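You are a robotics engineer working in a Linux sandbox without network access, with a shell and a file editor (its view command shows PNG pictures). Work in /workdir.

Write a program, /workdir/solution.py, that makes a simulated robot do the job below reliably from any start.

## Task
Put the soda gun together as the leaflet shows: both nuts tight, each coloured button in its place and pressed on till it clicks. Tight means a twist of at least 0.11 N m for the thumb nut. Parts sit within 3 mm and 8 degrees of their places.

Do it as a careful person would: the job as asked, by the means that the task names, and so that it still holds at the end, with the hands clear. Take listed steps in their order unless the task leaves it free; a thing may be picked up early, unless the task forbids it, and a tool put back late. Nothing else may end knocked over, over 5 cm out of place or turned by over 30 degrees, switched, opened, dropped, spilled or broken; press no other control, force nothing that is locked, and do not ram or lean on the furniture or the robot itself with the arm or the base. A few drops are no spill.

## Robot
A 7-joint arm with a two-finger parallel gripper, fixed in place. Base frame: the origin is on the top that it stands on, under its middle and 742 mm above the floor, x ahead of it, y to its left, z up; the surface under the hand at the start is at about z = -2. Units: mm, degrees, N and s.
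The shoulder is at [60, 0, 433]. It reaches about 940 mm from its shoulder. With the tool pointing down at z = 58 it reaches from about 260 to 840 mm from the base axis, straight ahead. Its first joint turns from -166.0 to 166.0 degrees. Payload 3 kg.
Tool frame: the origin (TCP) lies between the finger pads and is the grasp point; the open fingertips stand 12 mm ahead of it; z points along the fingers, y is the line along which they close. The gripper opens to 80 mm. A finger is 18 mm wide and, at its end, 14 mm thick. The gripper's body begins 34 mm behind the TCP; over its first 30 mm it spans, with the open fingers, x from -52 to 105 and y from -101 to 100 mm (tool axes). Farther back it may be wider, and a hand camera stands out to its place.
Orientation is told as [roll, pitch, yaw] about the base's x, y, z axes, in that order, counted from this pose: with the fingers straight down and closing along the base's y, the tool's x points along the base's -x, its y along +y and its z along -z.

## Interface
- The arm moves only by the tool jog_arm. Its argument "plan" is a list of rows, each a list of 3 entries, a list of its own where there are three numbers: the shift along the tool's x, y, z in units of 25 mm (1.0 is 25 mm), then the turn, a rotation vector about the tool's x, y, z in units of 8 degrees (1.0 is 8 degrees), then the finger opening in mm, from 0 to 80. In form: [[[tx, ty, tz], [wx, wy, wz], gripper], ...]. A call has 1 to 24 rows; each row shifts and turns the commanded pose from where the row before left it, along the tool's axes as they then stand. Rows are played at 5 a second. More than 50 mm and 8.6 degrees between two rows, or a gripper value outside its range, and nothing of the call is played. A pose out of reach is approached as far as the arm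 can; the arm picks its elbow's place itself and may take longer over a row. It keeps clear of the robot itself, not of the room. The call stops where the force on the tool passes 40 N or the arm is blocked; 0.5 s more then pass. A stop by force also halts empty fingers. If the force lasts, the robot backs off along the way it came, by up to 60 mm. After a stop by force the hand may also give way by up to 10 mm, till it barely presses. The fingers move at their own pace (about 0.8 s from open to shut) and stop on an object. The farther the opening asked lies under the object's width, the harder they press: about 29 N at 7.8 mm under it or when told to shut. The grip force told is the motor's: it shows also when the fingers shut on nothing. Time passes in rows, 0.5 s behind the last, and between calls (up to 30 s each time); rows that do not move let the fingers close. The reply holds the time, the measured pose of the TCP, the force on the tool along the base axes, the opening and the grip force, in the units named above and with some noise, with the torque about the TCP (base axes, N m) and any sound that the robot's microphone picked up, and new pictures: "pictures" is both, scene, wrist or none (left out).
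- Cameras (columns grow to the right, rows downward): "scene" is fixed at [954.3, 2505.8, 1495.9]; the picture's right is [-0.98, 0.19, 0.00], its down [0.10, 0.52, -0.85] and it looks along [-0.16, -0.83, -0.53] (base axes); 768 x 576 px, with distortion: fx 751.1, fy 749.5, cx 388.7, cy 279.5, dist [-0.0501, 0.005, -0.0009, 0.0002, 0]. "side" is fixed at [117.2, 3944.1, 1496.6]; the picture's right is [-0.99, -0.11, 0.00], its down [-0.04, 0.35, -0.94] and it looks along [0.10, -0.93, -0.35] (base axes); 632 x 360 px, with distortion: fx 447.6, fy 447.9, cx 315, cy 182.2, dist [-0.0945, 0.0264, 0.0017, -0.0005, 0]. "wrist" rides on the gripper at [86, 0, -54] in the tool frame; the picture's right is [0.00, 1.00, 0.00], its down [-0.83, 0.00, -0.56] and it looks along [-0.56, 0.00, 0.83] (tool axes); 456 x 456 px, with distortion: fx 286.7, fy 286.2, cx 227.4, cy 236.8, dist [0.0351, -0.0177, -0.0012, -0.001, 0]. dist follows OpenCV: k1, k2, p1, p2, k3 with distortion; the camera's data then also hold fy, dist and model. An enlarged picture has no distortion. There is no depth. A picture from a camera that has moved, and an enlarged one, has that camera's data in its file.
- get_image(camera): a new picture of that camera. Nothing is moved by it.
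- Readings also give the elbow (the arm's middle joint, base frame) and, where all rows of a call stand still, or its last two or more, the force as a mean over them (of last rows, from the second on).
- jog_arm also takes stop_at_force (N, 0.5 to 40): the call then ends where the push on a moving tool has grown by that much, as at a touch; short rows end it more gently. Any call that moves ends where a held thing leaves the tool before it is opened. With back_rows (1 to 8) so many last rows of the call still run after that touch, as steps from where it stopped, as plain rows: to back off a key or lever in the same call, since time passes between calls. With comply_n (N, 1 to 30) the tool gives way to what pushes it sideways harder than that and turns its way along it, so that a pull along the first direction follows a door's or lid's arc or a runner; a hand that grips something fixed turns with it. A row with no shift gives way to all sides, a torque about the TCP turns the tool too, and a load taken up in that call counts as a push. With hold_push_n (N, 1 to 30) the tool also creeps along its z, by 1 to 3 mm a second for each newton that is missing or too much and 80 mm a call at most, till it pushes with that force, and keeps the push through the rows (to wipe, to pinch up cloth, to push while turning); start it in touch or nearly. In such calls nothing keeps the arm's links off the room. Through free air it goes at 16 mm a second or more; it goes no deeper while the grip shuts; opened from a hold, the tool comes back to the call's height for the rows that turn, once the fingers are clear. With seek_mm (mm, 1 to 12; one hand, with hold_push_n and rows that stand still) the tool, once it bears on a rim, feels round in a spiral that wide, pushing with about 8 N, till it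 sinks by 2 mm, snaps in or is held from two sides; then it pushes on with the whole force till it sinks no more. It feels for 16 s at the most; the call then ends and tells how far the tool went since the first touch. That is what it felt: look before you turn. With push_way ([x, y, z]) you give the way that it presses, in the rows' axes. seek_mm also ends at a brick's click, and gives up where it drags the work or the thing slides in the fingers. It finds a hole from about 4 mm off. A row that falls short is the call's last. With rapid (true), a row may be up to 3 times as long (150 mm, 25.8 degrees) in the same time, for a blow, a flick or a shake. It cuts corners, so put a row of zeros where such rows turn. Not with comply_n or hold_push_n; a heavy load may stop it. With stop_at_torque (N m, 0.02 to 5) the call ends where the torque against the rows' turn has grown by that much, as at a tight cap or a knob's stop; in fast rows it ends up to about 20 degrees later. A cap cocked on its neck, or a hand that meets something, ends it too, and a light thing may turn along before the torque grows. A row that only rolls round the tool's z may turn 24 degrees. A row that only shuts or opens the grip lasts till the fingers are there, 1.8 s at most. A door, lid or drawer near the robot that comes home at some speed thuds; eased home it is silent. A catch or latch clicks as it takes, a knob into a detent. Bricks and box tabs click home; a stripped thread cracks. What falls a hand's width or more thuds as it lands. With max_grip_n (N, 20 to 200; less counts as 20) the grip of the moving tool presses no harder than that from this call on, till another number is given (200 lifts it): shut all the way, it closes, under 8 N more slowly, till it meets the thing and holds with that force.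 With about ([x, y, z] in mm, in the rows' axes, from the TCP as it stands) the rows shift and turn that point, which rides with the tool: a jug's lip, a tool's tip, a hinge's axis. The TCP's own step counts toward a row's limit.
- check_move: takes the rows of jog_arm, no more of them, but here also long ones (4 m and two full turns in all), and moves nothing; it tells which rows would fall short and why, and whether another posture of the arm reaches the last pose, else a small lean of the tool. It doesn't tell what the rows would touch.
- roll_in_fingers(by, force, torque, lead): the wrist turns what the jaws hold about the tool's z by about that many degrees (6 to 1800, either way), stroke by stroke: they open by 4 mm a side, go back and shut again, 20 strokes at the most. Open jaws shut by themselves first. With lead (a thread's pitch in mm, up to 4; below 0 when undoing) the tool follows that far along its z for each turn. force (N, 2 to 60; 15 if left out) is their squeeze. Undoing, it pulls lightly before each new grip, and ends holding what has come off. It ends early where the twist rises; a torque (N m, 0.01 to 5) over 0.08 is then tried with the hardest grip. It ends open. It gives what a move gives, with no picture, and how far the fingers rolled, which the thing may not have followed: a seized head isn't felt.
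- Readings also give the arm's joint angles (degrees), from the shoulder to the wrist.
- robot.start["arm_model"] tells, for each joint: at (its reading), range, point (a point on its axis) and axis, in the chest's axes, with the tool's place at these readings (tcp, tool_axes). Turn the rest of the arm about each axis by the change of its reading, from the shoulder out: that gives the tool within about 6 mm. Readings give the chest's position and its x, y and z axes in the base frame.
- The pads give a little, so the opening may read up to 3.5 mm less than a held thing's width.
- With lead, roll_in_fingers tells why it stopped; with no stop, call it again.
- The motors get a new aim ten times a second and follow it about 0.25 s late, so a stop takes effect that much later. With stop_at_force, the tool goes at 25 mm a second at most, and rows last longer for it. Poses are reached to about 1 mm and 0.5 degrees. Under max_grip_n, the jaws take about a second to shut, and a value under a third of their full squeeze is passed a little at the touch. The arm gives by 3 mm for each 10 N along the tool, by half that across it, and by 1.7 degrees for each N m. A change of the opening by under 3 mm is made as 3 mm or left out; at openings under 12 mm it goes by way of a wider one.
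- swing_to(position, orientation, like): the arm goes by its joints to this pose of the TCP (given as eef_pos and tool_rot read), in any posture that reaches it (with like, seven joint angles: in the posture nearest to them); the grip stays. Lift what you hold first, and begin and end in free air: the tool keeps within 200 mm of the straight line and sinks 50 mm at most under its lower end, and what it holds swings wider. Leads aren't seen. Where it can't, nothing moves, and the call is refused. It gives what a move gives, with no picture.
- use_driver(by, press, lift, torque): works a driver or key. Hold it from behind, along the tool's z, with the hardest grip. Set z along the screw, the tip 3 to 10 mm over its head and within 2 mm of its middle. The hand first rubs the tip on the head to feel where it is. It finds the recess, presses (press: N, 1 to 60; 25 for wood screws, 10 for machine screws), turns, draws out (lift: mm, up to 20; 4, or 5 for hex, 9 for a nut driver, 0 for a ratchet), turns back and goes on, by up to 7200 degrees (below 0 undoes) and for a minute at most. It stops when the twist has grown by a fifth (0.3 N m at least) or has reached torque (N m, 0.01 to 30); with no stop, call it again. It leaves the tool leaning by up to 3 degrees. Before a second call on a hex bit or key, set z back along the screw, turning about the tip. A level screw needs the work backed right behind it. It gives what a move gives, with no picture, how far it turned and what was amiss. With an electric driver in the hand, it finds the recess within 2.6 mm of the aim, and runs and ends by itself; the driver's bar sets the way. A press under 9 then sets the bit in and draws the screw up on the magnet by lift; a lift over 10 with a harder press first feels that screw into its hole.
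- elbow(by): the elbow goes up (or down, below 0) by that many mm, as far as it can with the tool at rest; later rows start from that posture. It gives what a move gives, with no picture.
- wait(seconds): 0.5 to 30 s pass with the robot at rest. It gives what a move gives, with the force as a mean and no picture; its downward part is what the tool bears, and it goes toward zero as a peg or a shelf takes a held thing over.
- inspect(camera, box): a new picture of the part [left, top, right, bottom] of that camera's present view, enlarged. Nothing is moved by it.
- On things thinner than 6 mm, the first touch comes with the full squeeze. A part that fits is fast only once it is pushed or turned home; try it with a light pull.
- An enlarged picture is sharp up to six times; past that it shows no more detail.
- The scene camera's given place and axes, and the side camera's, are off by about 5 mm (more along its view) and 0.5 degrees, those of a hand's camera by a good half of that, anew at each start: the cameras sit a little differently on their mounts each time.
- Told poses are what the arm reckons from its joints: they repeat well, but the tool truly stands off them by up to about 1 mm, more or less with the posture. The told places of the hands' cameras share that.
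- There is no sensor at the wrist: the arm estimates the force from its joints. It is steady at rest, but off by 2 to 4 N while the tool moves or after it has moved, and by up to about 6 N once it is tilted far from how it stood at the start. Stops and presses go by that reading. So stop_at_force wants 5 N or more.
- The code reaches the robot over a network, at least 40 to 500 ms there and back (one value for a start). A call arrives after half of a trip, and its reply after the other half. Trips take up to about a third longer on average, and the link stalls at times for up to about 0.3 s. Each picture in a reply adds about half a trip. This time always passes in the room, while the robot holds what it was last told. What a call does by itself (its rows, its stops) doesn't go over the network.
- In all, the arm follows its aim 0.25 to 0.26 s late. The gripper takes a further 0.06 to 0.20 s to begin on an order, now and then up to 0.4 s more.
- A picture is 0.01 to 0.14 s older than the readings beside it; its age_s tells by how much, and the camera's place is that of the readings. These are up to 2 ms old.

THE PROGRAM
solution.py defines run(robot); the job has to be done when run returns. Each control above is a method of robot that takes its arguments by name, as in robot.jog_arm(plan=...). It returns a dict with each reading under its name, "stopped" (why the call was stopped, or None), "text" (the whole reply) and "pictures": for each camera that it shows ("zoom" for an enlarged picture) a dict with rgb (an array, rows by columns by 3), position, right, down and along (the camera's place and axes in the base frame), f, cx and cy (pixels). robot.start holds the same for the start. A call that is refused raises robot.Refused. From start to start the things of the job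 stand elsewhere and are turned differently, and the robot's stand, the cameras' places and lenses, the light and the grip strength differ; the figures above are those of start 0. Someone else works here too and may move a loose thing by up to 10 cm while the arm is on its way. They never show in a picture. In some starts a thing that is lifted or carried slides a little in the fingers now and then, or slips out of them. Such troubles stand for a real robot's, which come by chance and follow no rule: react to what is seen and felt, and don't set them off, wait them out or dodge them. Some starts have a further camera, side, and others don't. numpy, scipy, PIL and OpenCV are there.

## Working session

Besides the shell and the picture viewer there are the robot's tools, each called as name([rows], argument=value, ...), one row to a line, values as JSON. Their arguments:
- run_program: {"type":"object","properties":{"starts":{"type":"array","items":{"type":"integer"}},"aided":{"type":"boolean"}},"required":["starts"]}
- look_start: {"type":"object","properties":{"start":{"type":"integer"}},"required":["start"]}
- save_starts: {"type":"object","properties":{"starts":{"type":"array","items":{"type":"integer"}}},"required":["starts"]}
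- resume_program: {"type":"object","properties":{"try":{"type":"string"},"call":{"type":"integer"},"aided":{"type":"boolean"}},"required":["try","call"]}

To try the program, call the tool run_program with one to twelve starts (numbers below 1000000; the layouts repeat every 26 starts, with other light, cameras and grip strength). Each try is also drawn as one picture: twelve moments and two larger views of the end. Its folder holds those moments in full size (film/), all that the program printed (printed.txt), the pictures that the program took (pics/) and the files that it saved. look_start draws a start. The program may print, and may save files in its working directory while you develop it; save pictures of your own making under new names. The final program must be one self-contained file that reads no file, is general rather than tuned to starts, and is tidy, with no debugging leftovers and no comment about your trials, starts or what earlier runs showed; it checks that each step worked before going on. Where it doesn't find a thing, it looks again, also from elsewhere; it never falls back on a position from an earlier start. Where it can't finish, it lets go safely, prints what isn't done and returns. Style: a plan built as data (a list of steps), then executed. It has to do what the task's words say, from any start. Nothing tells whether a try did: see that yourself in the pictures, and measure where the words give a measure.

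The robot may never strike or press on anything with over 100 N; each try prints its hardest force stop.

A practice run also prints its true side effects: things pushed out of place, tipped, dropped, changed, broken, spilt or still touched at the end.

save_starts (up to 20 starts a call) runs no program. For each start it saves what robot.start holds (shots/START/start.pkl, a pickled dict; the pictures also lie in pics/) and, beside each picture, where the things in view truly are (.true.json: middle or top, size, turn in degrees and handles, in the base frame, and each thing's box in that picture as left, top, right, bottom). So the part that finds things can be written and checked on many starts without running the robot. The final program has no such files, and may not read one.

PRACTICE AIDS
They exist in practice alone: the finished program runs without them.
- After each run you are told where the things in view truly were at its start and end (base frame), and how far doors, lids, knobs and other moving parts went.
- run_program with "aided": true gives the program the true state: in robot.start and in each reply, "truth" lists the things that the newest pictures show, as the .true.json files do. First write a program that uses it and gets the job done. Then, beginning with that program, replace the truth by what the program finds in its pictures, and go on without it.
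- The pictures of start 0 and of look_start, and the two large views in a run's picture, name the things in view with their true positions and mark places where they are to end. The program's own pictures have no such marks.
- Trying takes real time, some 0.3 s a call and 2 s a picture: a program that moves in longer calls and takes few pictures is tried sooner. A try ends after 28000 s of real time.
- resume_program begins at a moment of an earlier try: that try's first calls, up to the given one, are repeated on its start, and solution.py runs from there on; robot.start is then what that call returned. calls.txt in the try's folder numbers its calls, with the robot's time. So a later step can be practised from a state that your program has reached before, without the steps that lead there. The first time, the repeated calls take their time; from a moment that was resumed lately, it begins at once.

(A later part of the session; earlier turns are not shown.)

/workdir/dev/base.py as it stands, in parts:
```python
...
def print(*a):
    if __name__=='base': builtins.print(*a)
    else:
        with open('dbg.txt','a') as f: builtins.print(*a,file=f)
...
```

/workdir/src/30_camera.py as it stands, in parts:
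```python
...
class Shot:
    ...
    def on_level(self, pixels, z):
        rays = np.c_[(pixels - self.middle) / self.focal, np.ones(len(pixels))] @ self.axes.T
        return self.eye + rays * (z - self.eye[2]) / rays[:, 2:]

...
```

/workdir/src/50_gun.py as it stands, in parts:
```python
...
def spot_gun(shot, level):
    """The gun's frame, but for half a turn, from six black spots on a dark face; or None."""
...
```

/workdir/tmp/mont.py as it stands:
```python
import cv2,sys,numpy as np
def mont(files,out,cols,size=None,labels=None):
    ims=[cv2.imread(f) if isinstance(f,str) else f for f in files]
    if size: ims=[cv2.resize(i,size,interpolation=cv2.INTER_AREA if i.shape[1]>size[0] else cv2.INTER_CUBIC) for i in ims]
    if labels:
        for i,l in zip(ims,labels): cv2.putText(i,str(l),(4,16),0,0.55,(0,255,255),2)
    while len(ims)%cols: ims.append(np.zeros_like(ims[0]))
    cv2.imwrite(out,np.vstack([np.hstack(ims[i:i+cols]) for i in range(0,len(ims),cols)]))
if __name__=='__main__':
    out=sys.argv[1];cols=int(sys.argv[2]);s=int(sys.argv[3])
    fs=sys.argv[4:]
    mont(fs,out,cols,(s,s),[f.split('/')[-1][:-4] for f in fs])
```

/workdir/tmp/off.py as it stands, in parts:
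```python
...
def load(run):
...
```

```bash
cd /workdir && ls . src dev tmp runs && cat src/*.py
```

```text
.:
dev
pics
runs
shots
solution.py
src
start0
tmp

dev:
base.py
e1.py
e2.py
e3.py
e4.py
hook.py

runs:
002_start1
004_start8
005_start8
006_start1
006_start16
006_start4
006_start8
007_start8
008_start11
008_start9
009_start0
009_start1
009_start10
009_start12
009_start2
009_start3
009_start4
009_start5
009_start6
009_start7
009_start8
009_start9
010_start13
010_start14
010_start15
010_start17
010_start18
010_start19
010_start20
010_start21
010_start22
010_start23
010_start24
010_start25

src:
10_head.py
20_geometry.py
30_camera.py
40_arm.py
50_gun.py

tmp:
a.png
b.png
c.png
logmont.py
m1.py
m2.py
m3.py
m4.py
m5.py
mont.py
obs.pkl
off.py
x.pkl
"""Puts the soda gun together as its leaflet shows: valves, button plate, thumb nuts, buttons.

Everything is found with the hand camera, by laying the known shapes on the edges in its pictures.
Units are mm, degrees and N. A pose of the hand is [x, y, z, yaw, tilt]; the tilt is a turn about
the line along which the fingers close, and raises the camera where it is positive.
The gun's frame lies on its top, amid the six bores: x points to the nozzle, y to the label.
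"""
from dataclasses import dataclass
from itertools import combinations, product

import cv2
import numpy as np
from numpy.linalg import norm
from scipy.optimize import least_squares
from scipy.spatial.transform import Rotation

# ---------------------------------------------------------------- geometry

X, Y, Z = np.eye(3)
FINGERS_DOWN = np.diag([-1.0, 1.0, -1.0])


class Trouble(Exception):
    """Something did not go as planned; the step may be tried again."""


def turn(vector):
    return Rotation.from_rotvec(vector, degrees=True).as_matrix()


def unit(vectors):
    return vectors / np.maximum(norm(vectors, axis=-1, keepdims=True), 1e-9)


def wrap(angle, low=-180.0):
    return (angle - low) % 360 + low


def bearing(vector):
    return np.degrees(np.arctan2(vector[..., 1], vector[..., 0]))


def heading(angle):
    angle = np.radians(angle)
    return np.stack([np.cos(angle), np.sin(angle), np.zeros_like(angle)], -1)


def hand_axes(yaw, tilt):
    return turn(np.multiply.outer(yaw, Z)) @ FINGERS_DOWN @ turn(np.multiply.outer(tilt, Y))


def shifted(pose, shift):
    return np.r_[pose[:3] + shift, pose[3:]]


@dataclass
class Frame:
    """An upright frame."""
    origin: np.ndarray
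    yaw: float

    def along(self, vectors):
        return np.asarray(vectors, float) @ turn(self.yaw * Z).T

    def at(self, points):
        return self.origin + self.along(points)

    def local(self, points):
        return (points - self.origin) @ turn(self.yaw * Z)

    def edges(self, edges):
        return self.at(edges[0]), self.along(edges[1])


def circle(centre, radius, count=24):
    """Edges are pairs of points and tangents; these run counterclockwise."""
    angles = np.arange(count) * 360 / count
    return centre + radius * heading(angles), heading(angles + 90)


def line(start, end, count=16):
    start, end = np.array(start, float), np.array(end, float)
    shares = (np.arange(count)[:, None] + 0.5) / count
    return start + shares * (end - start), np.tile(unit(end - start), (count, 1))


def joined(edges):
    return tuple(np.concatenate(column) for column in zip(*edges))


def rectangle(left, right, near, far, z=0.0, count=16):
    corners = [(left, near, z), (right, near, z), (right, far, z), (left, far, z)]
    return joined([line(corners[i - 1], corners[i], count) for i in range(4)])


# ---------------------------------------------------------------- pictures

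CAMERA_PLACE = np.array([86.0, 0.0, -54.0])
CAMERA_AXES = np.array([[0.0, 1.0, 0.0], [-0.827, 0.0, -0.562], [-0.562, 0.0, 0.827]]).T


class Shot:
    """An enlarged picture of the hand camera. mount: how that camera is off (shift, turn)."""

    def __init__(self, picture, mount):
        self.rgb = picture["rgb"].astype(np.float32)
        self.tone = cv2.GaussianBlur(self.rgb, (0, 0), 0.8)
        self.size = self.rgb.shape[0]
        self.focal = picture["f"]
        self.middle = np.array([picture["cx"], picture["cy"]])
        self.told_eye = np.array(picture["position"], float)
        self.told_axes = np.stack([picture[key] for key in ("right", "down", "along")], 1)
        self.remount(mount)

    def remount(self, mount):
        self.eye = self.told_eye + self.told_axes @ mount[:3]
        self.axes = self.told_axes @ turn(mount[3:])

    def pixels(self, points):
        seen = (points - self.eye) @ self.axes
        return self.middle + self.focal * seen[..., :2] / np.maximum(seen[..., 2:], 1.0)

    def scale(self, point):
        """Pixels for each mm at that point."""
        return self.focal / max((point - self.eye) @ self.axes[:, 2], 1.0)

    def shows(self, points, border=3):
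        pixels = self.pixels(points)
        return ((pixels > border) & (pixels < self.size - 1 - border)).all(-1)

    def on_level(self, pixels, z):
        rays = np.c_[(pixels - self.middle) / self.focal, np.ones(len(pixels))] @ self.axes.T
        return self.eye + rays * (z - self.eye[2]) / rays[:, 2:]

    def colours(self, points):
        return sample(self.tone, self.pixels(points))

    def across(self, points, tangents):
        """Where edges lie in the picture, and their normals there (outward on a circle)."""
        pixels = self.pixels(points)
        ahead = unit(self.pixels(points + 0.05 * tangents) - pixels)
        return pixels, np.stack([-ahead[..., 1], ahead[..., 0]], -1)

    def snap(self, points, tangents, reach, polarity=0):
        """The strongest picture edge within reach pixels of each point: place, normal, contrast."""
        pixels, normals = self.across(points, tangents)
        offsets = np.arange(-np.ceil(reach) - 0.5, np.ceil(reach) + 0.6, 0.25)
        profile = sample(self.tone, pixels[:, None] + offsets[:, None] * normals[:, None],
                         cv2.INTER_CUBIC)
        steps, offsets = profile[:, 4:] - profile[:, :-4], offsets[2:-2]
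        contrast = polarity * steps.sum(2) / 1.7 if polarity else norm(steps, axis=2)
        best = contrast.argmax(1)
        peak = (best > 0) & (best < len(offsets) - 1) & self.shows(points)
        return pixels + offsets[best, None] * normals, normals, contrast.max(1).clip(0) * peak


def sample(image, pixels, method=cv2.INTER_LINEAR):
    flat = pixels.reshape(-1, 2).astype(np.float32)
    rows = np.resize(flat, (len(flat) // 1024 + 1, 1024, 2))
    values = cv2.remap(image, rows, None, method, borderMode=cv2.BORDER_REPLICATE)
    return values.reshape(-1, *image.shape[2:])[:len(flat)].reshape(
        *pixels.shape[:-1], *image.shape[2:])


def fit(model, guess, shots, reaches, slack, polarity=0):
    """Lays model(values, shot) -> edges on the pictures.

    reaches: how far to look for an edge in each round (mm). slack: how far each value may be
    expected from the guess. Gives the values and the share of the edges that the pictures bear out.
    """
    guess = values = np.array(guess, float)

    def gaps(trial, targets):
        return np.concatenate([((shot.pixels(model(trial, shot)[0]) - place) * normal).sum(1) / scale
                               for shot, (place, normal, scale) in zip(shots, targets)])

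    for reach in reaches:
        targets, weights, shown = [], [], []
        for shot in shots:
            points, tangents = model(values, shot)
            scale = shot.scale(points.mean(0))
            place, normal, contrast = shot.snap(points, tangents, max(reach * scale, 2), polarity)
            targets.append((place, normal, max(reach * scale / 3, 0.7)))
            weights.append(np.clip((contrast - 1.5) / 4, 0, 1))
            shown.append(shot.shows(points))
        weight = np.concatenate(weights)

        def residuals(trial):
            gap = gaps(trial, targets)
            return np.r_[weight * gap / np.sqrt(1 + gap ** 2 / 2), (trial - guess) / slack]

        values = least_squares(residuals, values, x_scale=slack, max_nfev=15).x
    close = np.abs(gaps(values, targets)) < 1.5
    return values, (weight * close).sum() / max(np.concatenate(shown).sum(), 1)


# ---------------------------------------------------------------- the arm

SHOULDER = np.array([60.0, 0.0, 433.0])
YAW_SPAN = (-100.0, 190.0)  # of the hand against the arm's own bearing, as the last joint allows


def reachable_yaw(point, yaw):
    """That yaw, counted so that the last joint gets there."""
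    return wrap(yaw, bearing(point - SHOULDER) + sum(YAW_SPAN) / 2 - 180)


def view_pose(point, distance, yaw, tilt=0.0):
    """The pose that has the point in the middle of the camera's view."""
    place = point - hand_axes(yaw, tilt) @ (CAMERA_PLACE + distance * CAMERA_AXES[:, 2])
    return np.r_[place, reachable_yaw(place, yaw), tilt]


class Arm:
    """Moves the hand along straight lines, and keeps its readings."""

    def __init__(self, robot):
        self.robot = robot
        self.lens = robot.start["pictures"]["wrist"]
        self.mount = np.zeros(6)
        self.note(robot.start)
        self.opening = float(np.clip(self.width, 0, 80))

    def note(self, reply, aim=None):
        """Keeps a reply's readings. aim: where the call should have ended, if nothing stopped it."""
        self.reply = reply
        self.place = np.array(reply["eef_pos"], float)
        self.axes = Rotation.from_euler("xyz", reply["tool_rot"], degrees=True).as_matrix()
        self.axes = self.axes @ FINGERS_DOWN
        self.joints = np.array(reply["joint angles"], float)
        self.force = np.array(reply["ft_force"], float)
        self.width = reply["width"]
        self.aim_place, self.aim_axes = aim or (self.place, self.axes)

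    @property
    def pose(self):
        yaw = reachable_yaw(self.place, bearing(self.axes[:, 1]) - 90)
        return np.r_[self.place, yaw, np.degrees(np.arctan2(self.axes[2, 0], -self.axes[2, 2]))]

    def rows(self, poses, step, swing):
        """The rows that lead through the poses, by at most step mm and swing degrees each."""
        rows, place, axes = [], self.aim_place, self.aim_axes
        start = np.r_[place, self.pose[3:]]
        for end in poses:
            count = int(max(norm(end[:3] - start[:3]) / step, norm(end[3:] - start[3:]) / swing)) + 1
            for pose in np.linspace(start, end, count + 1)[1:]:
                new_axes = hand_axes(*pose[3:])
                spin = Rotation.from_matrix(axes.T @ new_axes).as_rotvec(degrees=True)
                spin *= min(1, (swing + 1) / max(norm(spin), 1e-9))
                rows.append([((pose[:3] - place) @ axes / 25).tolist(), (spin / 8).tolist(),
                             self.opening])
                place, axes = pose[:3], axes @ turn(spin)
            start = end
        return rows

    def go(self, *poses, step=35.0, **guards):
        """Goes through the poses; tells whether it got to the last without a stop."""
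        rows = self.rows(poses, step, 7.5)
        for first in range(0, len(rows), 24):
            reply = self.robot.jog_arm(plan=rows[first:first + 24], **guards)
            if reply["stopped"] or "out of reach" in reply["text"]:
                self.note(reply)
                return False
        self.note(reply, (poses[-1][:3], hand_axes(*poses[-1][3:])))
        return True

    def move(self, *poses, **options):
        """Goes through free air, and learns from the miss where the arm's own aim lies."""
        if not self.go(*poses, **options):
            raise Trouble(self.reply["stopped"] or "a pose was out of reach")
        miss = Rotation.from_matrix(self.axes @ self.aim_axes.T).as_rotvec(degrees=True)
        self.aim_place = self.aim_place + 0.5 * (self.place - self.aim_place)
        self.aim_axes = turn(0.5 * miss) @ self.aim_axes

    def reaches(self, poses):
        return "every row is in reach" in self.robot.check_move(plan=self.rows(poses, 150, 30))["text"]

    def still_rows(self, count):
        return [[[0, 0, 0], [0, 0, 0], self.opening]] * count

    def grip(self, opening, **options):
        self.opening = float(opening)
        self.note(self.robot.jog_arm(plan=self.still_rows(2), **options),
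                  (self.aim_place, self.aim_axes))

    def shoot(self, point=None, radius=None):
        """A picture of what lies within radius of the point, or of the whole view."""
        size = self.lens["rgb"].shape[0]
        middle, half = np.full(2, size / 2), size / 2
        if point is not None:
            seen = ((point - self.place) @ self.axes - CAMERA_PLACE) @ CAMERA_AXES - self.mount[:3]
            scale = self.lens["f"] / max(seen[2], 1.0)
            half = np.clip(radius * scale, size / 12, size / 2)
            middle = np.clip([self.lens["cx"], self.lens["cy"]] + scale * seen[:2], half, size - half)
        box = np.round(np.r_[middle - half, middle + half]).astype(int).tolist()
        return Shot(self.robot.inspect(camera="wrist", box=box)["pictures"]["zoom"], self.mount)


# ---------------------------------------------------------------- finding the gun

GUN_HEIGHT = 70.0
BORES = np.array([[x, y, 0.0] for y in (-13, 13) for x in (27, 0, -27)])
STUDS = np.array([[56.0, 0.0, 0.0], [-56.0, 0.0, 0.0]])
BORE_EDGES = joined([circle(bore, 6.75) for bore in BORES])
LABEL_DOTS = np.array([[x, y, 3 - GUN_HEIGHT] for y in (41, 63) for x in (35, 0, -35)])


def spot_gun(shot, level):
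    """The gun's frame, but for half a turn, from six black spots on a dark face; or None."""
    grey = shot.tone.mean(2)
    bore = 13.5 * shot.focal / (shot.eye[2] - level)
    kernel = cv2.getStructuringElement(cv2.MORPH_ELLIPSE, (int(1.6 * bore) | 1,) * 2)
    around = cv2.morphologyEx(grey, cv2.MORPH_CLOSE, kernel)
    _, _, stats, middles = cv2.connectedComponentsWithStats((grey < 0.6 * around).astype(np.uint8))
    middles = middles[(stats[:, 4] > 0.15 * bore ** 2) & (stats[:, 2:4].max(1) < 1.7 * bore)]
    spots = shot.on_level(middles, level)
    found = []
    for one, other in combinations(spots, 2):
        size = norm(one - other) / 26
        if abs(size - 1) < 0.15:
            frame = Frame((one + other) / 2, bearing(one - other) + 90)
            gaps = norm(frame.at(size * BORES)[:, None] - spots, axis=2)
            shade = shot.colours(frame.at([[x, 0, 0] for x in (-40, -13, 13, 40)])).mean()
            if gaps.min(1).max() < 4 and shade < 105:
                six = spots[gaps.argmin(1)]
                found.append((shade, Frame(six.mean(0), bearing(BORES[:, 0] @ six))))
    return min(found, key=lambda entry: entry[0])[1] if found else None


def label_contrast(shot, gun):
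    """How much brighter the label's dots are than the black between them."""
    between = [[x, y, LABEL_DOTS[0, 2]] for y in (41, 63) for x in (-49, -17, 17, 49)]
    return (np.median(shot.colours(gun.at(LABEL_DOTS)).max(1))
            - np.median(shot.colours(gun.at(between)).max(1)))


def fit_mount(shots, gun):
    """The camera's mount and the gun's frame that fit pictures of the bores from all sides."""
    def bores(values, shot):
        shot.remount(values[:6])
        return Frame(values[6:9], values[9]).edges(BORE_EDGES)

    sightings = []
    for shot in shots:
        seen = spot_gun(shot, gun.origin[2])
        if seen:
            seen.yaw = gun.yaw + wrap(2 * (seen.yaw - gun.yaw)) / 2
            values, _ = fit(lambda v, _: Frame(v[:3], v[3]).edges(BORE_EDGES),
                            np.r_[seen.origin, seen.yaw], [shot], (3, 1), [10, 10, 10, 3], 1)
            sightings.append((shot, shot.pixels(Frame(values[:3], values[3]).at(BORE_EDGES[0]))))
    if len(sightings) < 4:
        raise Trouble("the bores were not seen from enough sides")
    guess = np.r_[np.zeros(6), gun.origin, gun.yaw]
    slack = np.array([3, 3, 4, 0.3, 0.3, 0.3, 20, 20, 20, 5])
    rough = least_squares(lambda v: np.concatenate(
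        [(shot.pixels(bores(v, shot)[0]) - pixels).ravel() / 10 for shot, pixels in sightings]
        + [(v - guess) / slack]), guess, x_scale=slack).x
    values, support = fit(bores, rough, [shot for shot, _ in sightings], (2, 1.5), slack, 1)
    if support < 0.6:
        raise Trouble("the pictures of the gun do not agree")
    return values[:6], Frame(values[6:9], values[9])
```

```bash
cd /workdir && cat dev/hook.py dev/e4.py tmp/off.py tmp/logmont.py
```

```text
import pickle, time, builtins
np.set_printoptions(precision=2, suppress=True, linewidth=200, legacy='1.25')
LOG=[]; TAG=['']; T0=time.time()
def dbg(*a):
    with open('dbg.txt','a') as f: builtins.print(*a,file=f)
class Spy:
    def __init__(s,robot):
        s.r=robot; s.start=robot.start; s.Refused=robot.Refused; s.last=robot.start; s.n=0; s.truth={}
        if 'wrist' not in (robot.start.get('pictures') or {}):
            s.start=dict(robot.start,pictures=robot.get_image(camera='wrist')['pictures'])
    def __getattr__(s,name):
        def call(**k):
            r=getattr(s.r,name)(**k); s.n+=1
            if 'eef_pos' in r:
                s.last=r
                ex=[l[:230] for l in r['text'].split('\n') if l.split(':')[0] not in ('t','eef_pos','tool_rot','ft_force','torque','width','gripper_force','joint angles','elbow','chest position','chest axes','mean force',"joints allow a turn about the tool's z of")]
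                dbg('   #%d'%s.n,r['t'],name if name!='jog_arm' else 'jog%d g%g'%(len(k['plan']),k['plan'][-1][2]),{a:b for a,b in k.items() if a!='plan'} or '',r['eef_pos'],r['tool_rot'],'F',r['ft_force'],'Tz',r['torque'][2],'w',r['width'],r['gripper_force'],'q',[int(q) for q in r['joint angles']],*ex)
            elif name=='check_move': dbg('   #%d'%s.n,'check',r['text'][:200])
            for kind,v in (r.get('pictures') or {}).items():
                l=dict(v,kind=kind,tag=TAG[0],p=np.array(s.last['eef_pos']),rot=s.last['tool_rot'],q=s.last['joint angles'],width=s.last['width'],truth=r.get('truth'),call=s.n)
                LOG.append(l); dbg('   #%d'%s.n,'pic',len(LOG)-1,TAG[0])
            return r
        return call
def save(**extra):
    pickle.dump(LOG,open('log.pkl','wb')); pickle.dump(extra,open('extra.pkl','wb'))
def run(robot):
    robot=Spy(robot); arm=Arm(robot); ex={}
    try:
        TAG[0]='search'
        p=arm.pose; az0=bearing(p[:3]-SHOULDER); p[2]=430; arm.move(p)
        for az in sorted((25,-45,80),key=lambda a:abs(a-az0-20)):
            arm.move(np.r_[SHOULDER+430*heading(az),az,24])
            shot=arm.shoot(); gun=spot_gun(shot,GUN_HEIGHT-4); dbg(gun)
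            if gun: break
        az=bearing(gun.origin-SHOULDER)
        TAG[0]='gun'
        arm.move(view_pose(gun.origin,400,az,30))
        shots=[arm.shoot(gun.origin,110)]
        gun=spot_gun(shots[0],gun.origin[2])
        both=[Frame(gun.origin,gun.yaw+a) for a in (0,180)]
        dbg('label',[label_contrast(shots[0],g) for g in both])
        gun=max(both,key=lambda g:label_contrast(shots[0],g))
        for dist,yaw,tilt in ((260,0,0),(170,0,30),(150,-75,0),(150,5,0),(150,85,0),(150,165,0),(260,165,0)):
            arm.move(view_pose(gun.origin,dist,az+yaw,tilt)); shots.append(arm.shoot(gun.origin,60))
        arm.mount,gun=fit_mount(shots,gun)
        ex.update(mount=arm.mount,gun=(gun.origin,gun.yaw)); dbg('MOUNT',arm.mount,gun)
        TAG[0]='survey'
        arm.move(view_pose(gun.origin,400,az,30))
        for x,y in ((-250,-110),(0,-110),(250,-110),(250,130),(0,130),(-250,130)):
            c=gun.at([x,y,-GUN_HEIGHT]); d=c-SHOULDER; d[2]=0; a=bearing(d)
            eye=SHOULDER+np.clip(norm(d)-60,300,620)*heading(a); eye[2]=440
            tilt=34-np.degrees(np.arctan2((c-eye)@heading(a),440))
            arm.move(view_pose(c,norm(c-eye),a,tilt))
            TAG[0]='wide'; arm.shoot()
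            TAG[0]='survey'; arm.shoot(c,190)
        TAG[0]='leaflet'
        c=gun.at([0,-350,50]); eye=gun.at([0,60,330])
        arm.move(view_pose(gun.origin,400,az,30))
        arm.move(view_pose(gun.origin+[0,0,100],260,gun.yaw-90,-15)); arm.shoot()
    except Exception as e:
        import traceback; dbg(traceback.format_exc()); print('FAIL',e)
    save(**ex)
import sys,glob,pickle,time
sys.path.insert(0,'/workdir/tmp')
from mont import mont
for f in sorted(glob.glob('/workdir/src/*.py')): exec(compile(open(f).read(),f,'exec'))
np.set_printoptions(precision=2, suppress=True, linewidth=200, legacy='1.25')
def load(run):
    if '/' not in run: run='/workdir/runs/'+run
    L=pickle.load(open(run+'/log.pkl','rb')); ex=pickle.load(open(run+'/extra.pkl','rb'))
    S=[]
    for l in L:
        s=Shot(l,ex.get('mount',np.zeros(6))); s.l=l; s.tag=l['tag']; S.append(s)
    truth={}
    for l in L:
        for t in l['truth'] or []: truth[(t['name'],)+tuple(t['centre'])]=t
    ex['truth']=list(truth.values())
    return S,ex,Frame(*ex['gun']) if 'gun' in ex else None
def ortho(s,o,ax,ay,xr,yr,k):
    A,B=np.meshgrid(np.arange(xr[0],xr[1],1/k),np.arange(yr[1],yr[0],-1/k))
    P=o+A[...,None]*ax+B[...,None]*ay
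    return (sample(s.rgb,s.pixels(P))*s.shows(P,0)[...,None])[...,::-1].astype(np.uint8).copy()
def bgr(s,k=1): return cv2.resize(s.l['rgb'][...,::-1].copy(),None,fx=k,fy=k,interpolation=cv2.INTER_CUBIC)
def dots(im,s,P,k=1,c=(0,255,0),r=1):
    for u in s.pixels(np.asarray(P).reshape(-1,3)):
        if abs(u).max()<5000: cv2.circle(im,tuple(np.round(((u+.5)*k-.5)*8).astype(int).tolist()),int(r*8),c,-1,cv2.LINE_AA,3)
    return im
import pickle,sys,cv2
sys.path.insert(0,'/workdir/tmp')
from mont import mont
run,tag,out,cols,w=sys.argv[1:6]
L=[(i,l) for i,l in enumerate(pickle.load(open(run+'/log.pkl','rb'))) if l['tag'] in tag.split(',') and l['tag']]
if len(sys.argv)>6: L=eval('L[%s]'%sys.argv[6])
h=int(int(w)*L[0][1]['rgb'].shape[0]/L[0][1]['rgb'].shape[1])
mont([l['rgb'][:,:,::-1].copy() for i,l in L],out,int(cols),(int(w),h),['%d %s'%(i,l['tag']) for i,l in L])
```

View /workdir/start0/pics/000_scene.png

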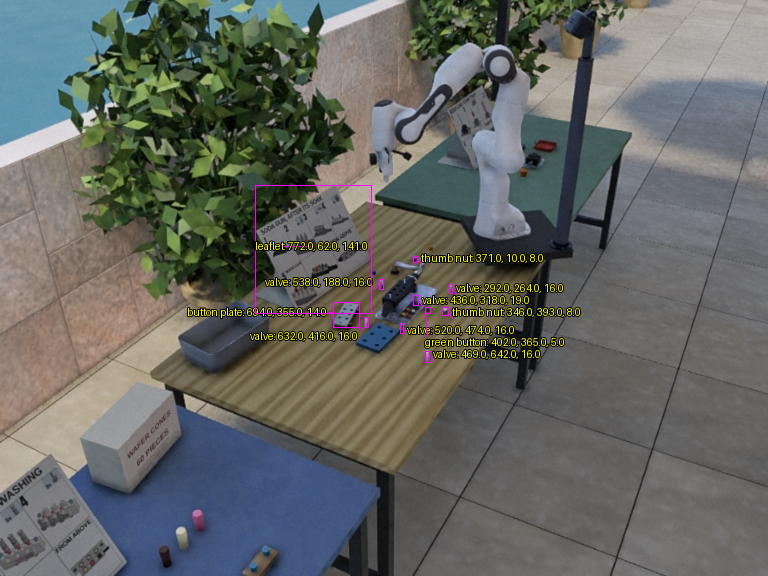

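```bash
cd /workdir && cat tmp/mont.py; cat runs/009_start1/dbg.txt; python tmp/logmont.py runs/009_start1 search,gun tmp/a.png 2 456; python tmp/logmont.py runs/009_start0 search,wide,survey,leaflet tmp/b.png 4 400
```

```text
import cv2,sys,numpy as np
def mont(files,out,cols,size=None,labels=None):
    ims=[cv2.imread(f) if isinstance(f,str) else f for f in files]
    if size: ims=[cv2.resize(i,size,interpolation=cv2.INTER_AREA if i.shape[1]>size[0] else cv2.INTER_CUBIC) for i in ims]
    if labels:
        for i,l in zip(ims,labels): cv2.putText(i,str(l),(4,16),0,0.55,(0,255,255),2)
    while len(ims)%cols: ims.append(np.zeros_like(ims[0]))
    cv2.imwrite(out,np.vstack([np.hstack(ims[i:i+cols]) for i in range(0,len(ims),cols)]))
if __name__=='__main__':
    out=sys.argv[1];cols=int(sys.argv[2]);s=int(sys.argv[3])
    fs=sys.argv[4:]
    mont(fs,out,cols,(s,s),[f.split('/')[-1][:-4] for f in fs])
   #1 1.0 jog2 g80  [406.9, 129.5, 430.3] [0.0, -0.1, 0.0] F [0.1, 0.5, -1.0] Tz 0.03 w 80.0 0.1 q [17, -31, 3, 149, 1, 61, 19]
   #2 2.6 jog5 g80  [450.4, 181.6, 432.9] [0.2, 24.3, 25.1] F [-0.3, 0.3, -0.3] Tz -0.23 w 80.0 0.1 q [22, -5, 2, 121, 0, 87, 0]
   #3 pic 0 search
Frame(origin=array([486.52, 162.98,  66.  ]), yaw=-131.61864908446773)
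   #4 4.1 jog3 g80  [503.9, 169.8, 375.6] [0.1, 30.0, 20.7] F [-1.8, 0.9, -0.8] Tz 0.1 w 80.0 0.1 q [20, 9, 0, 112, 0, 88, 0]
   #5 pic 1 gun
Traceback (most recent call last):
  File "solution.py", line 404, in run
    both=[Frame(gun.origin,gun.yaw+a) for a in (0,180)]
                ^^^^^^^^^^
AttributeError: 'NoneType' object has no attribute 'origin'
```

View /workdir/tmp/a.png

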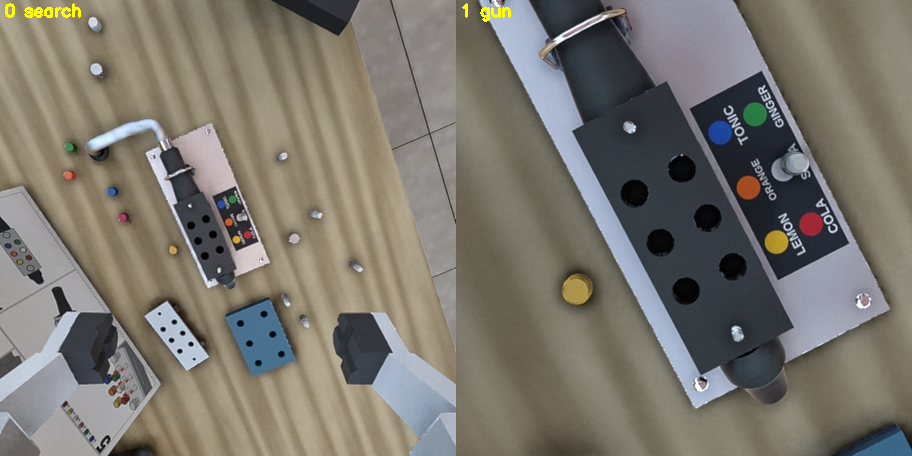

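View /workdir/tmp/b.png

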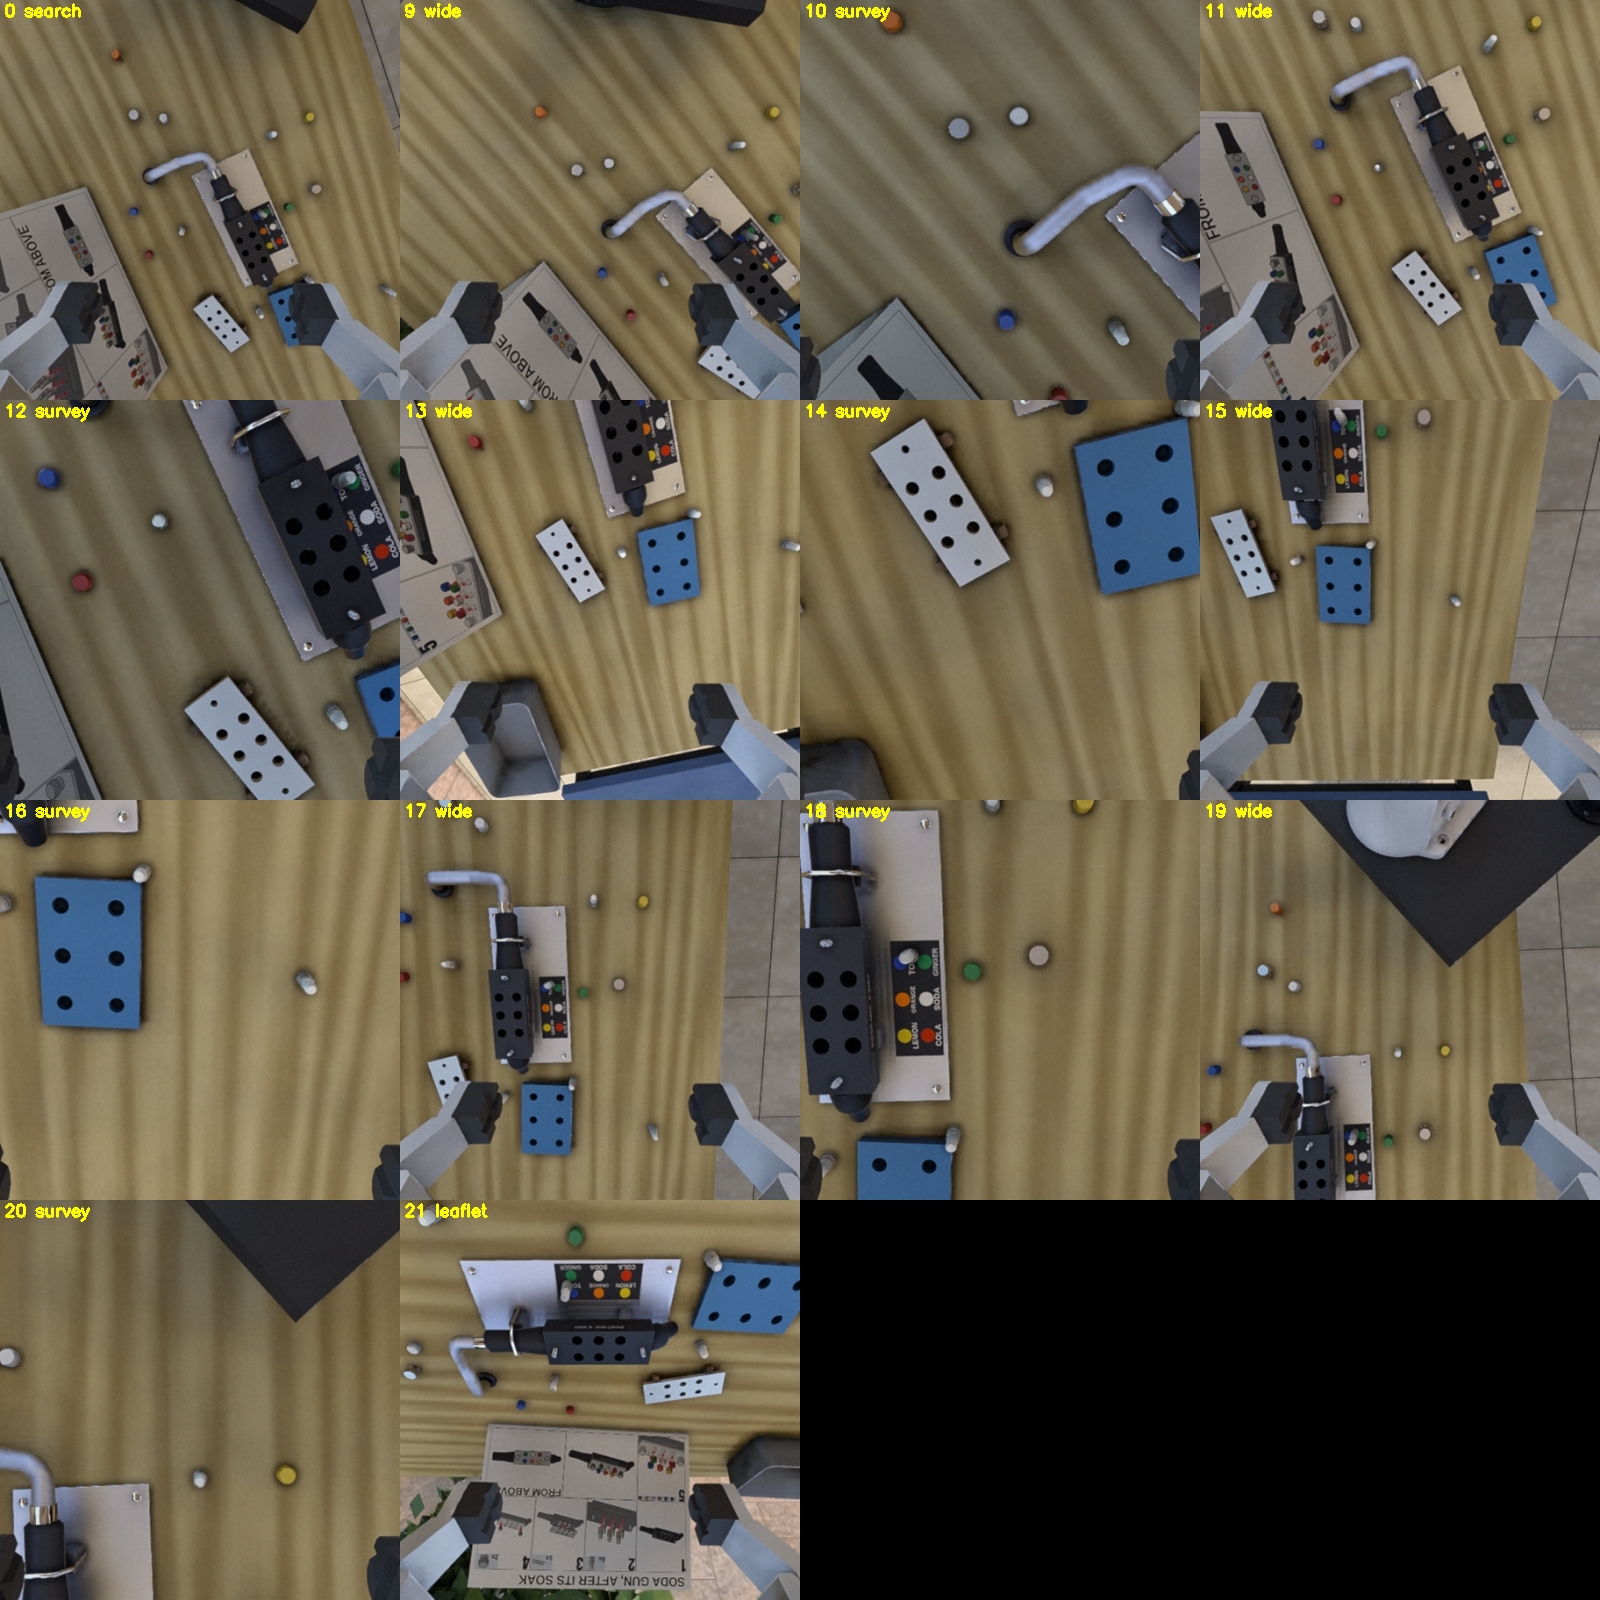

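```bash
cd /workdir && cat > tmp/t1.py <<'E'
exec(open('/workdir/tmp/off.py').read())
S,ex,gun=load('009_start1')
shot=S[1];level=66
grey = shot.tone.mean(2)
bore = 13.5 * shot.focal / (shot.eye[2] - level)
print(bore)
kernel = cv2.getStructuringElement(cv2.MORPH_ELLIPSE, (int(1.6 * bore) | 1,) * 2)
around = cv2.morphologyEx(grey, cv2.MORPH_CLOSE, kernel)
m=(grey < 0.6 * around).astype(np.uint8)
_, _, stats, middles = cv2.connectedComponentsWithStats(m)
k=(stats[:, 4] > 0.15 * bore ** 2) & (stats[:, 2:4].max(1) < 1.7 * bore)
print(stats[k], shot.on_level(middles[k],66))
print(spot_gun(shot,66))
E
python tmp/t1.py
```

```text
28.013513513513512
[[124   0  33  21 248]
 [122  15  47  22 466]
 [ 87  24  22  20 174]
 [ 93  39  23  28 274]
 [168  78  29  23 168]
 [165 180  28  27 598]
 [238 204  28  28 579]
 [190 229  28  27 593]
 [263 253  28  27 571]
 [104 267  38  41 444]
 [216 277  28  28 591]
 [238 360  22  15 122]
 [305 383  24  20 295]] [[403.85  88.97  66.  ]
 [410.07  95.26  66.  ]
 [421.98  72.13  66.  ]
 [428.46  78.54  66.  ]
 [431.28 121.05  66.  ]
 [479.23 135.28  66.  ]
 [477.73 172.36  66.  ]
 [497.06 155.18  66.  ]
 [495.56 192.23  66.  ]
 [530.32 127.89  66.  ]
 [514.81 175.27  66.  ]
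 [547.43 196.6   66.  ]
 [547.12 233.58  66.  ]]
None
```

```bash
cd /workdir && cat > tmp/t2.py <<'E'
exec(open('/workdir/tmp/off.py').read())
import json
RUNS={int(r.split('start')[1]):r for r in glob.glob('/workdir/runs/009_*')+glob.glob('/workdir/runs/010_*')+['/workdir/runs/008_start11']}
ALL={}
for n in sorted(RUNS):
    S,ex,gun=load(RUNS[n])
    T=ex['truth']
    for f in glob.glob(f'/workdir/shots/{n}/pics/*.true.json'):
        j=json.load(open(f))
        if n==0 and 'wrist' in f: print(str(j)[:1500])
    ALL[n]=(ex.get('gun'),T)
    if n==0:
        for t in T: print({k:v for k,v in t.items() if k!='box'})
pickle.dump(ALL,open('tmp/all.pkl','wb'))
E
python tmp/t2.py; ls runs/009_start0; cat runs/009_start0/printed.txt | head -30
```

```text
{'time_s': 0.0, 'things': [{'name': 'valve', 'centre': [632.0, 416.0, 16.0], 'size': [13.0, 13.0, 36.0], 'yaw': 126.0, 'tilt': 0, 'foot_top_z': [-2.0, 34.0]}, {'name': 'valve', 'centre': [520.0, 474.0, 16.0], 'size': [13.0, 13.0, 36.0], 'yaw': 172.0, 'tilt': 0, 'foot_top_z': [-2.0, 34.0]}, {'name': 'valve', 'centre': [469.0, 642.0, 16.0], 'size': [13.0, 13.0, 36.0], 'yaw': -37.0, 'tilt': 0, 'foot_top_z': [-2.0, 34.0]}, {'name': 'valve', 'centre': [538.0, 188.0, 16.0], 'size': [13.0, 13.0, 36.0], 'yaw': 121.0, 'tilt': 0, 'foot_top_z': [-2.0, 34.0], 'box': [441, 173, 464, 190]}, {'name': 'valve', 'centre': [292.0, 264.0, 16.0], 'size': [13.0, 13.0, 36.0], 'yaw': -176.0, 'tilt': 0, 'foot_top_z': [-2.0, 34.0]}, {'name': 'valve', 'centre': [436.0, 318.0, 19.0], 'size': [13.0, 13.0, 36.0], 'yaw': -65.0, 'tilt': 0, 'foot_top_z': [1.0, 37.0]}, {'name': 'button plate', 'centre': [694.0, 355.0, 14.0], 'size': [136.0, 52.0, 6.0], 'yaw': -116.0, 'tilt': 0, 'foot_top_z': [11.0, 17.0]}, {'name': 'thumb nut', 'centre': [346.0, 393.0, 8.0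], 'size': [19.0, 19.0, 19.0], 'yaw': -31.0, 'tilt': 0, 'foot_top_z': [-2.0, 17.0]}, {'name': 'thumb nut', 'centre': [371.0, 10.0, 8.0], 'size': [19.0, 19.0, 19.0], 'yaw': -76.0, 'tilt': 0, 'foot_top_z': [-2.0, 17.0], 'box': [340, 15, 363, 39]}, {'name': 'red button', 'centre': [619.0, 146.0, 5.0], 'size': [16.0, 16.0, 13.0], 'yaw': 176.0, 'tilt': 0, 'foot_top_z': [-2.0, 11.0], 'box': [389, 222, 405, 234]}, {'name': 'white button', 'centre': [352.0, 62.0, 5.
{'name': 'valve', 'centre': [632.0, 416.0, 16.0], 'size': [13.0, 13.0, 36.0], 'yaw': 126.0, 'tilt': 0, 'foot_top_z': [-2.0, 34.0]}
{'name': 'valve', 'centre': [520.0, 474.0, 16.0], 'size': [13.0, 13.0, 36.0], 'yaw': 172.0, 'tilt': 0, 'foot_top_z': [-2.0, 34.0]}
{'name': 'valve', 'centre': [469.0, 642.0, 16.0], 'size': [13.0, 13.0, 36.0], 'yaw': -37.0, 'tilt': 0, 'foot_top_z': [-2.0, 34.0]}
{'name': 'valve', 'centre': [538.0, 188.0, 16.0], 'size': [13.0, 13.0, 36.0], 'yaw': 121.0, 'tilt': 0, 'foot_top_z': [-2.0, 34.0]}
{'name': 'valve', 'centre': [292.0, 264.0, 16.0], 'size': [13.0, 13.0, 36.0], 'yaw': -176.0, 'tilt': 0, 'foot_top_z': [-2.0, 34.0]}
{'name': 'valve', 'centre': [436.0, 318.0, 19.0], 'size': [13.0, 13.0, 36.0], 'yaw': -65.0, 'tilt': 0, 'foot_top_z': [1.0, 37.0]}
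{'name': 'button plate', 'centre': [694.0, 355.0, 14.0], 'size': [136.0, 52.0, 6.0], 'yaw': -116.0, 'tilt': 0, 'foot_top_z': [11.0, 17.0]}
{'name': 'thumb nut', 'centre': [346.0, 393.0, 8.0], 'size': [19.0, 19.0, 19.0], 'yaw': -31.0, 'tilt': 0, 'foot_top_z': [-2.0, 17.0]}
{'name': 'thumb nut', 'centre': [371.0, 10.0, 8.0], 'size': [19.0, 19.0, 19.0], 'yaw': -76.0, 'tilt': 0, 'foot_top_z': [-2.0, 17.0]}
{'name': 'red button', 'centre': [619.0, 146.0, 5.0], 'size': [16.0, 16.0, 13.0], 'yaw': 176.0, 'tilt': 0, 'foot_top_z': [-2.0, 11.0]}
{'name': 'yellow button', 'centre': [230.0, 315.0, 5.0], 'size': [16.0, 16.0, 13.0], 'yaw': -113.0, 'tilt': 0, 'foot_top_z': [-2.0, 11.0]}
{'name': 'white button', 'centre': [352.0, 62.0, 5.0], 'size': [16.0, 16.0, 13.0], 'yaw': -130.0, 'tilt': 0, 'foot_top_z': [-2.0, 11.0]}
{'name': 'orange button', 'centre': [288.0, -63.0, 5.0], 'size': [16.0, 16.0, 13.0], 'yaw': -7.0, 'tilt': 0, 'foot_top_z': [-2.0, 11.0]}
{'name': 'green button', 'centre': [402.0, 365.0, 5.0], 'size': [16.0, 16.0, 13.0], 'yaw': 43.0, 'tilt': 0, 'foot_top_z': [-2.0, 11.0]}
{'name': 'blue button', 'centre': [546.0, 81.0, 5.0], 'size': [16.0, 16.0, 13.0], 'yaw': -50.0, 'tilt': 0, 'foot_top_z': [-2.0, 11.0]}
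{'name': 'plate rest', 'centre': [694.0, 355.0, 5.0], 'size': [100.0, 70.0, 13.0], 'yaw': -116.0, 'tilt': 0, 'foot_top_z': [-2.0, 11.0]}
{'name': 'valve stand', 'centre': [605.0, 499.0, 5.0], 'size': [136.0, 90.0, 14.0], 'yaw': -132.0, 'tilt': 0, 'foot_top_z': [-2.0, 12.0]}
{'name': 'leaflet', 'centre': [772.0, 62.0, 141.0], 'size': [451.0, 207.0, 285.0], 'yaw': -134.0, 'tilt': 0, 'foot_top_z': [-2.0, 283.0]}
calls.txt
dbg.txt
extra.pkl
film
film.png
log.pkl
pics
printed.txt
solution.py
```

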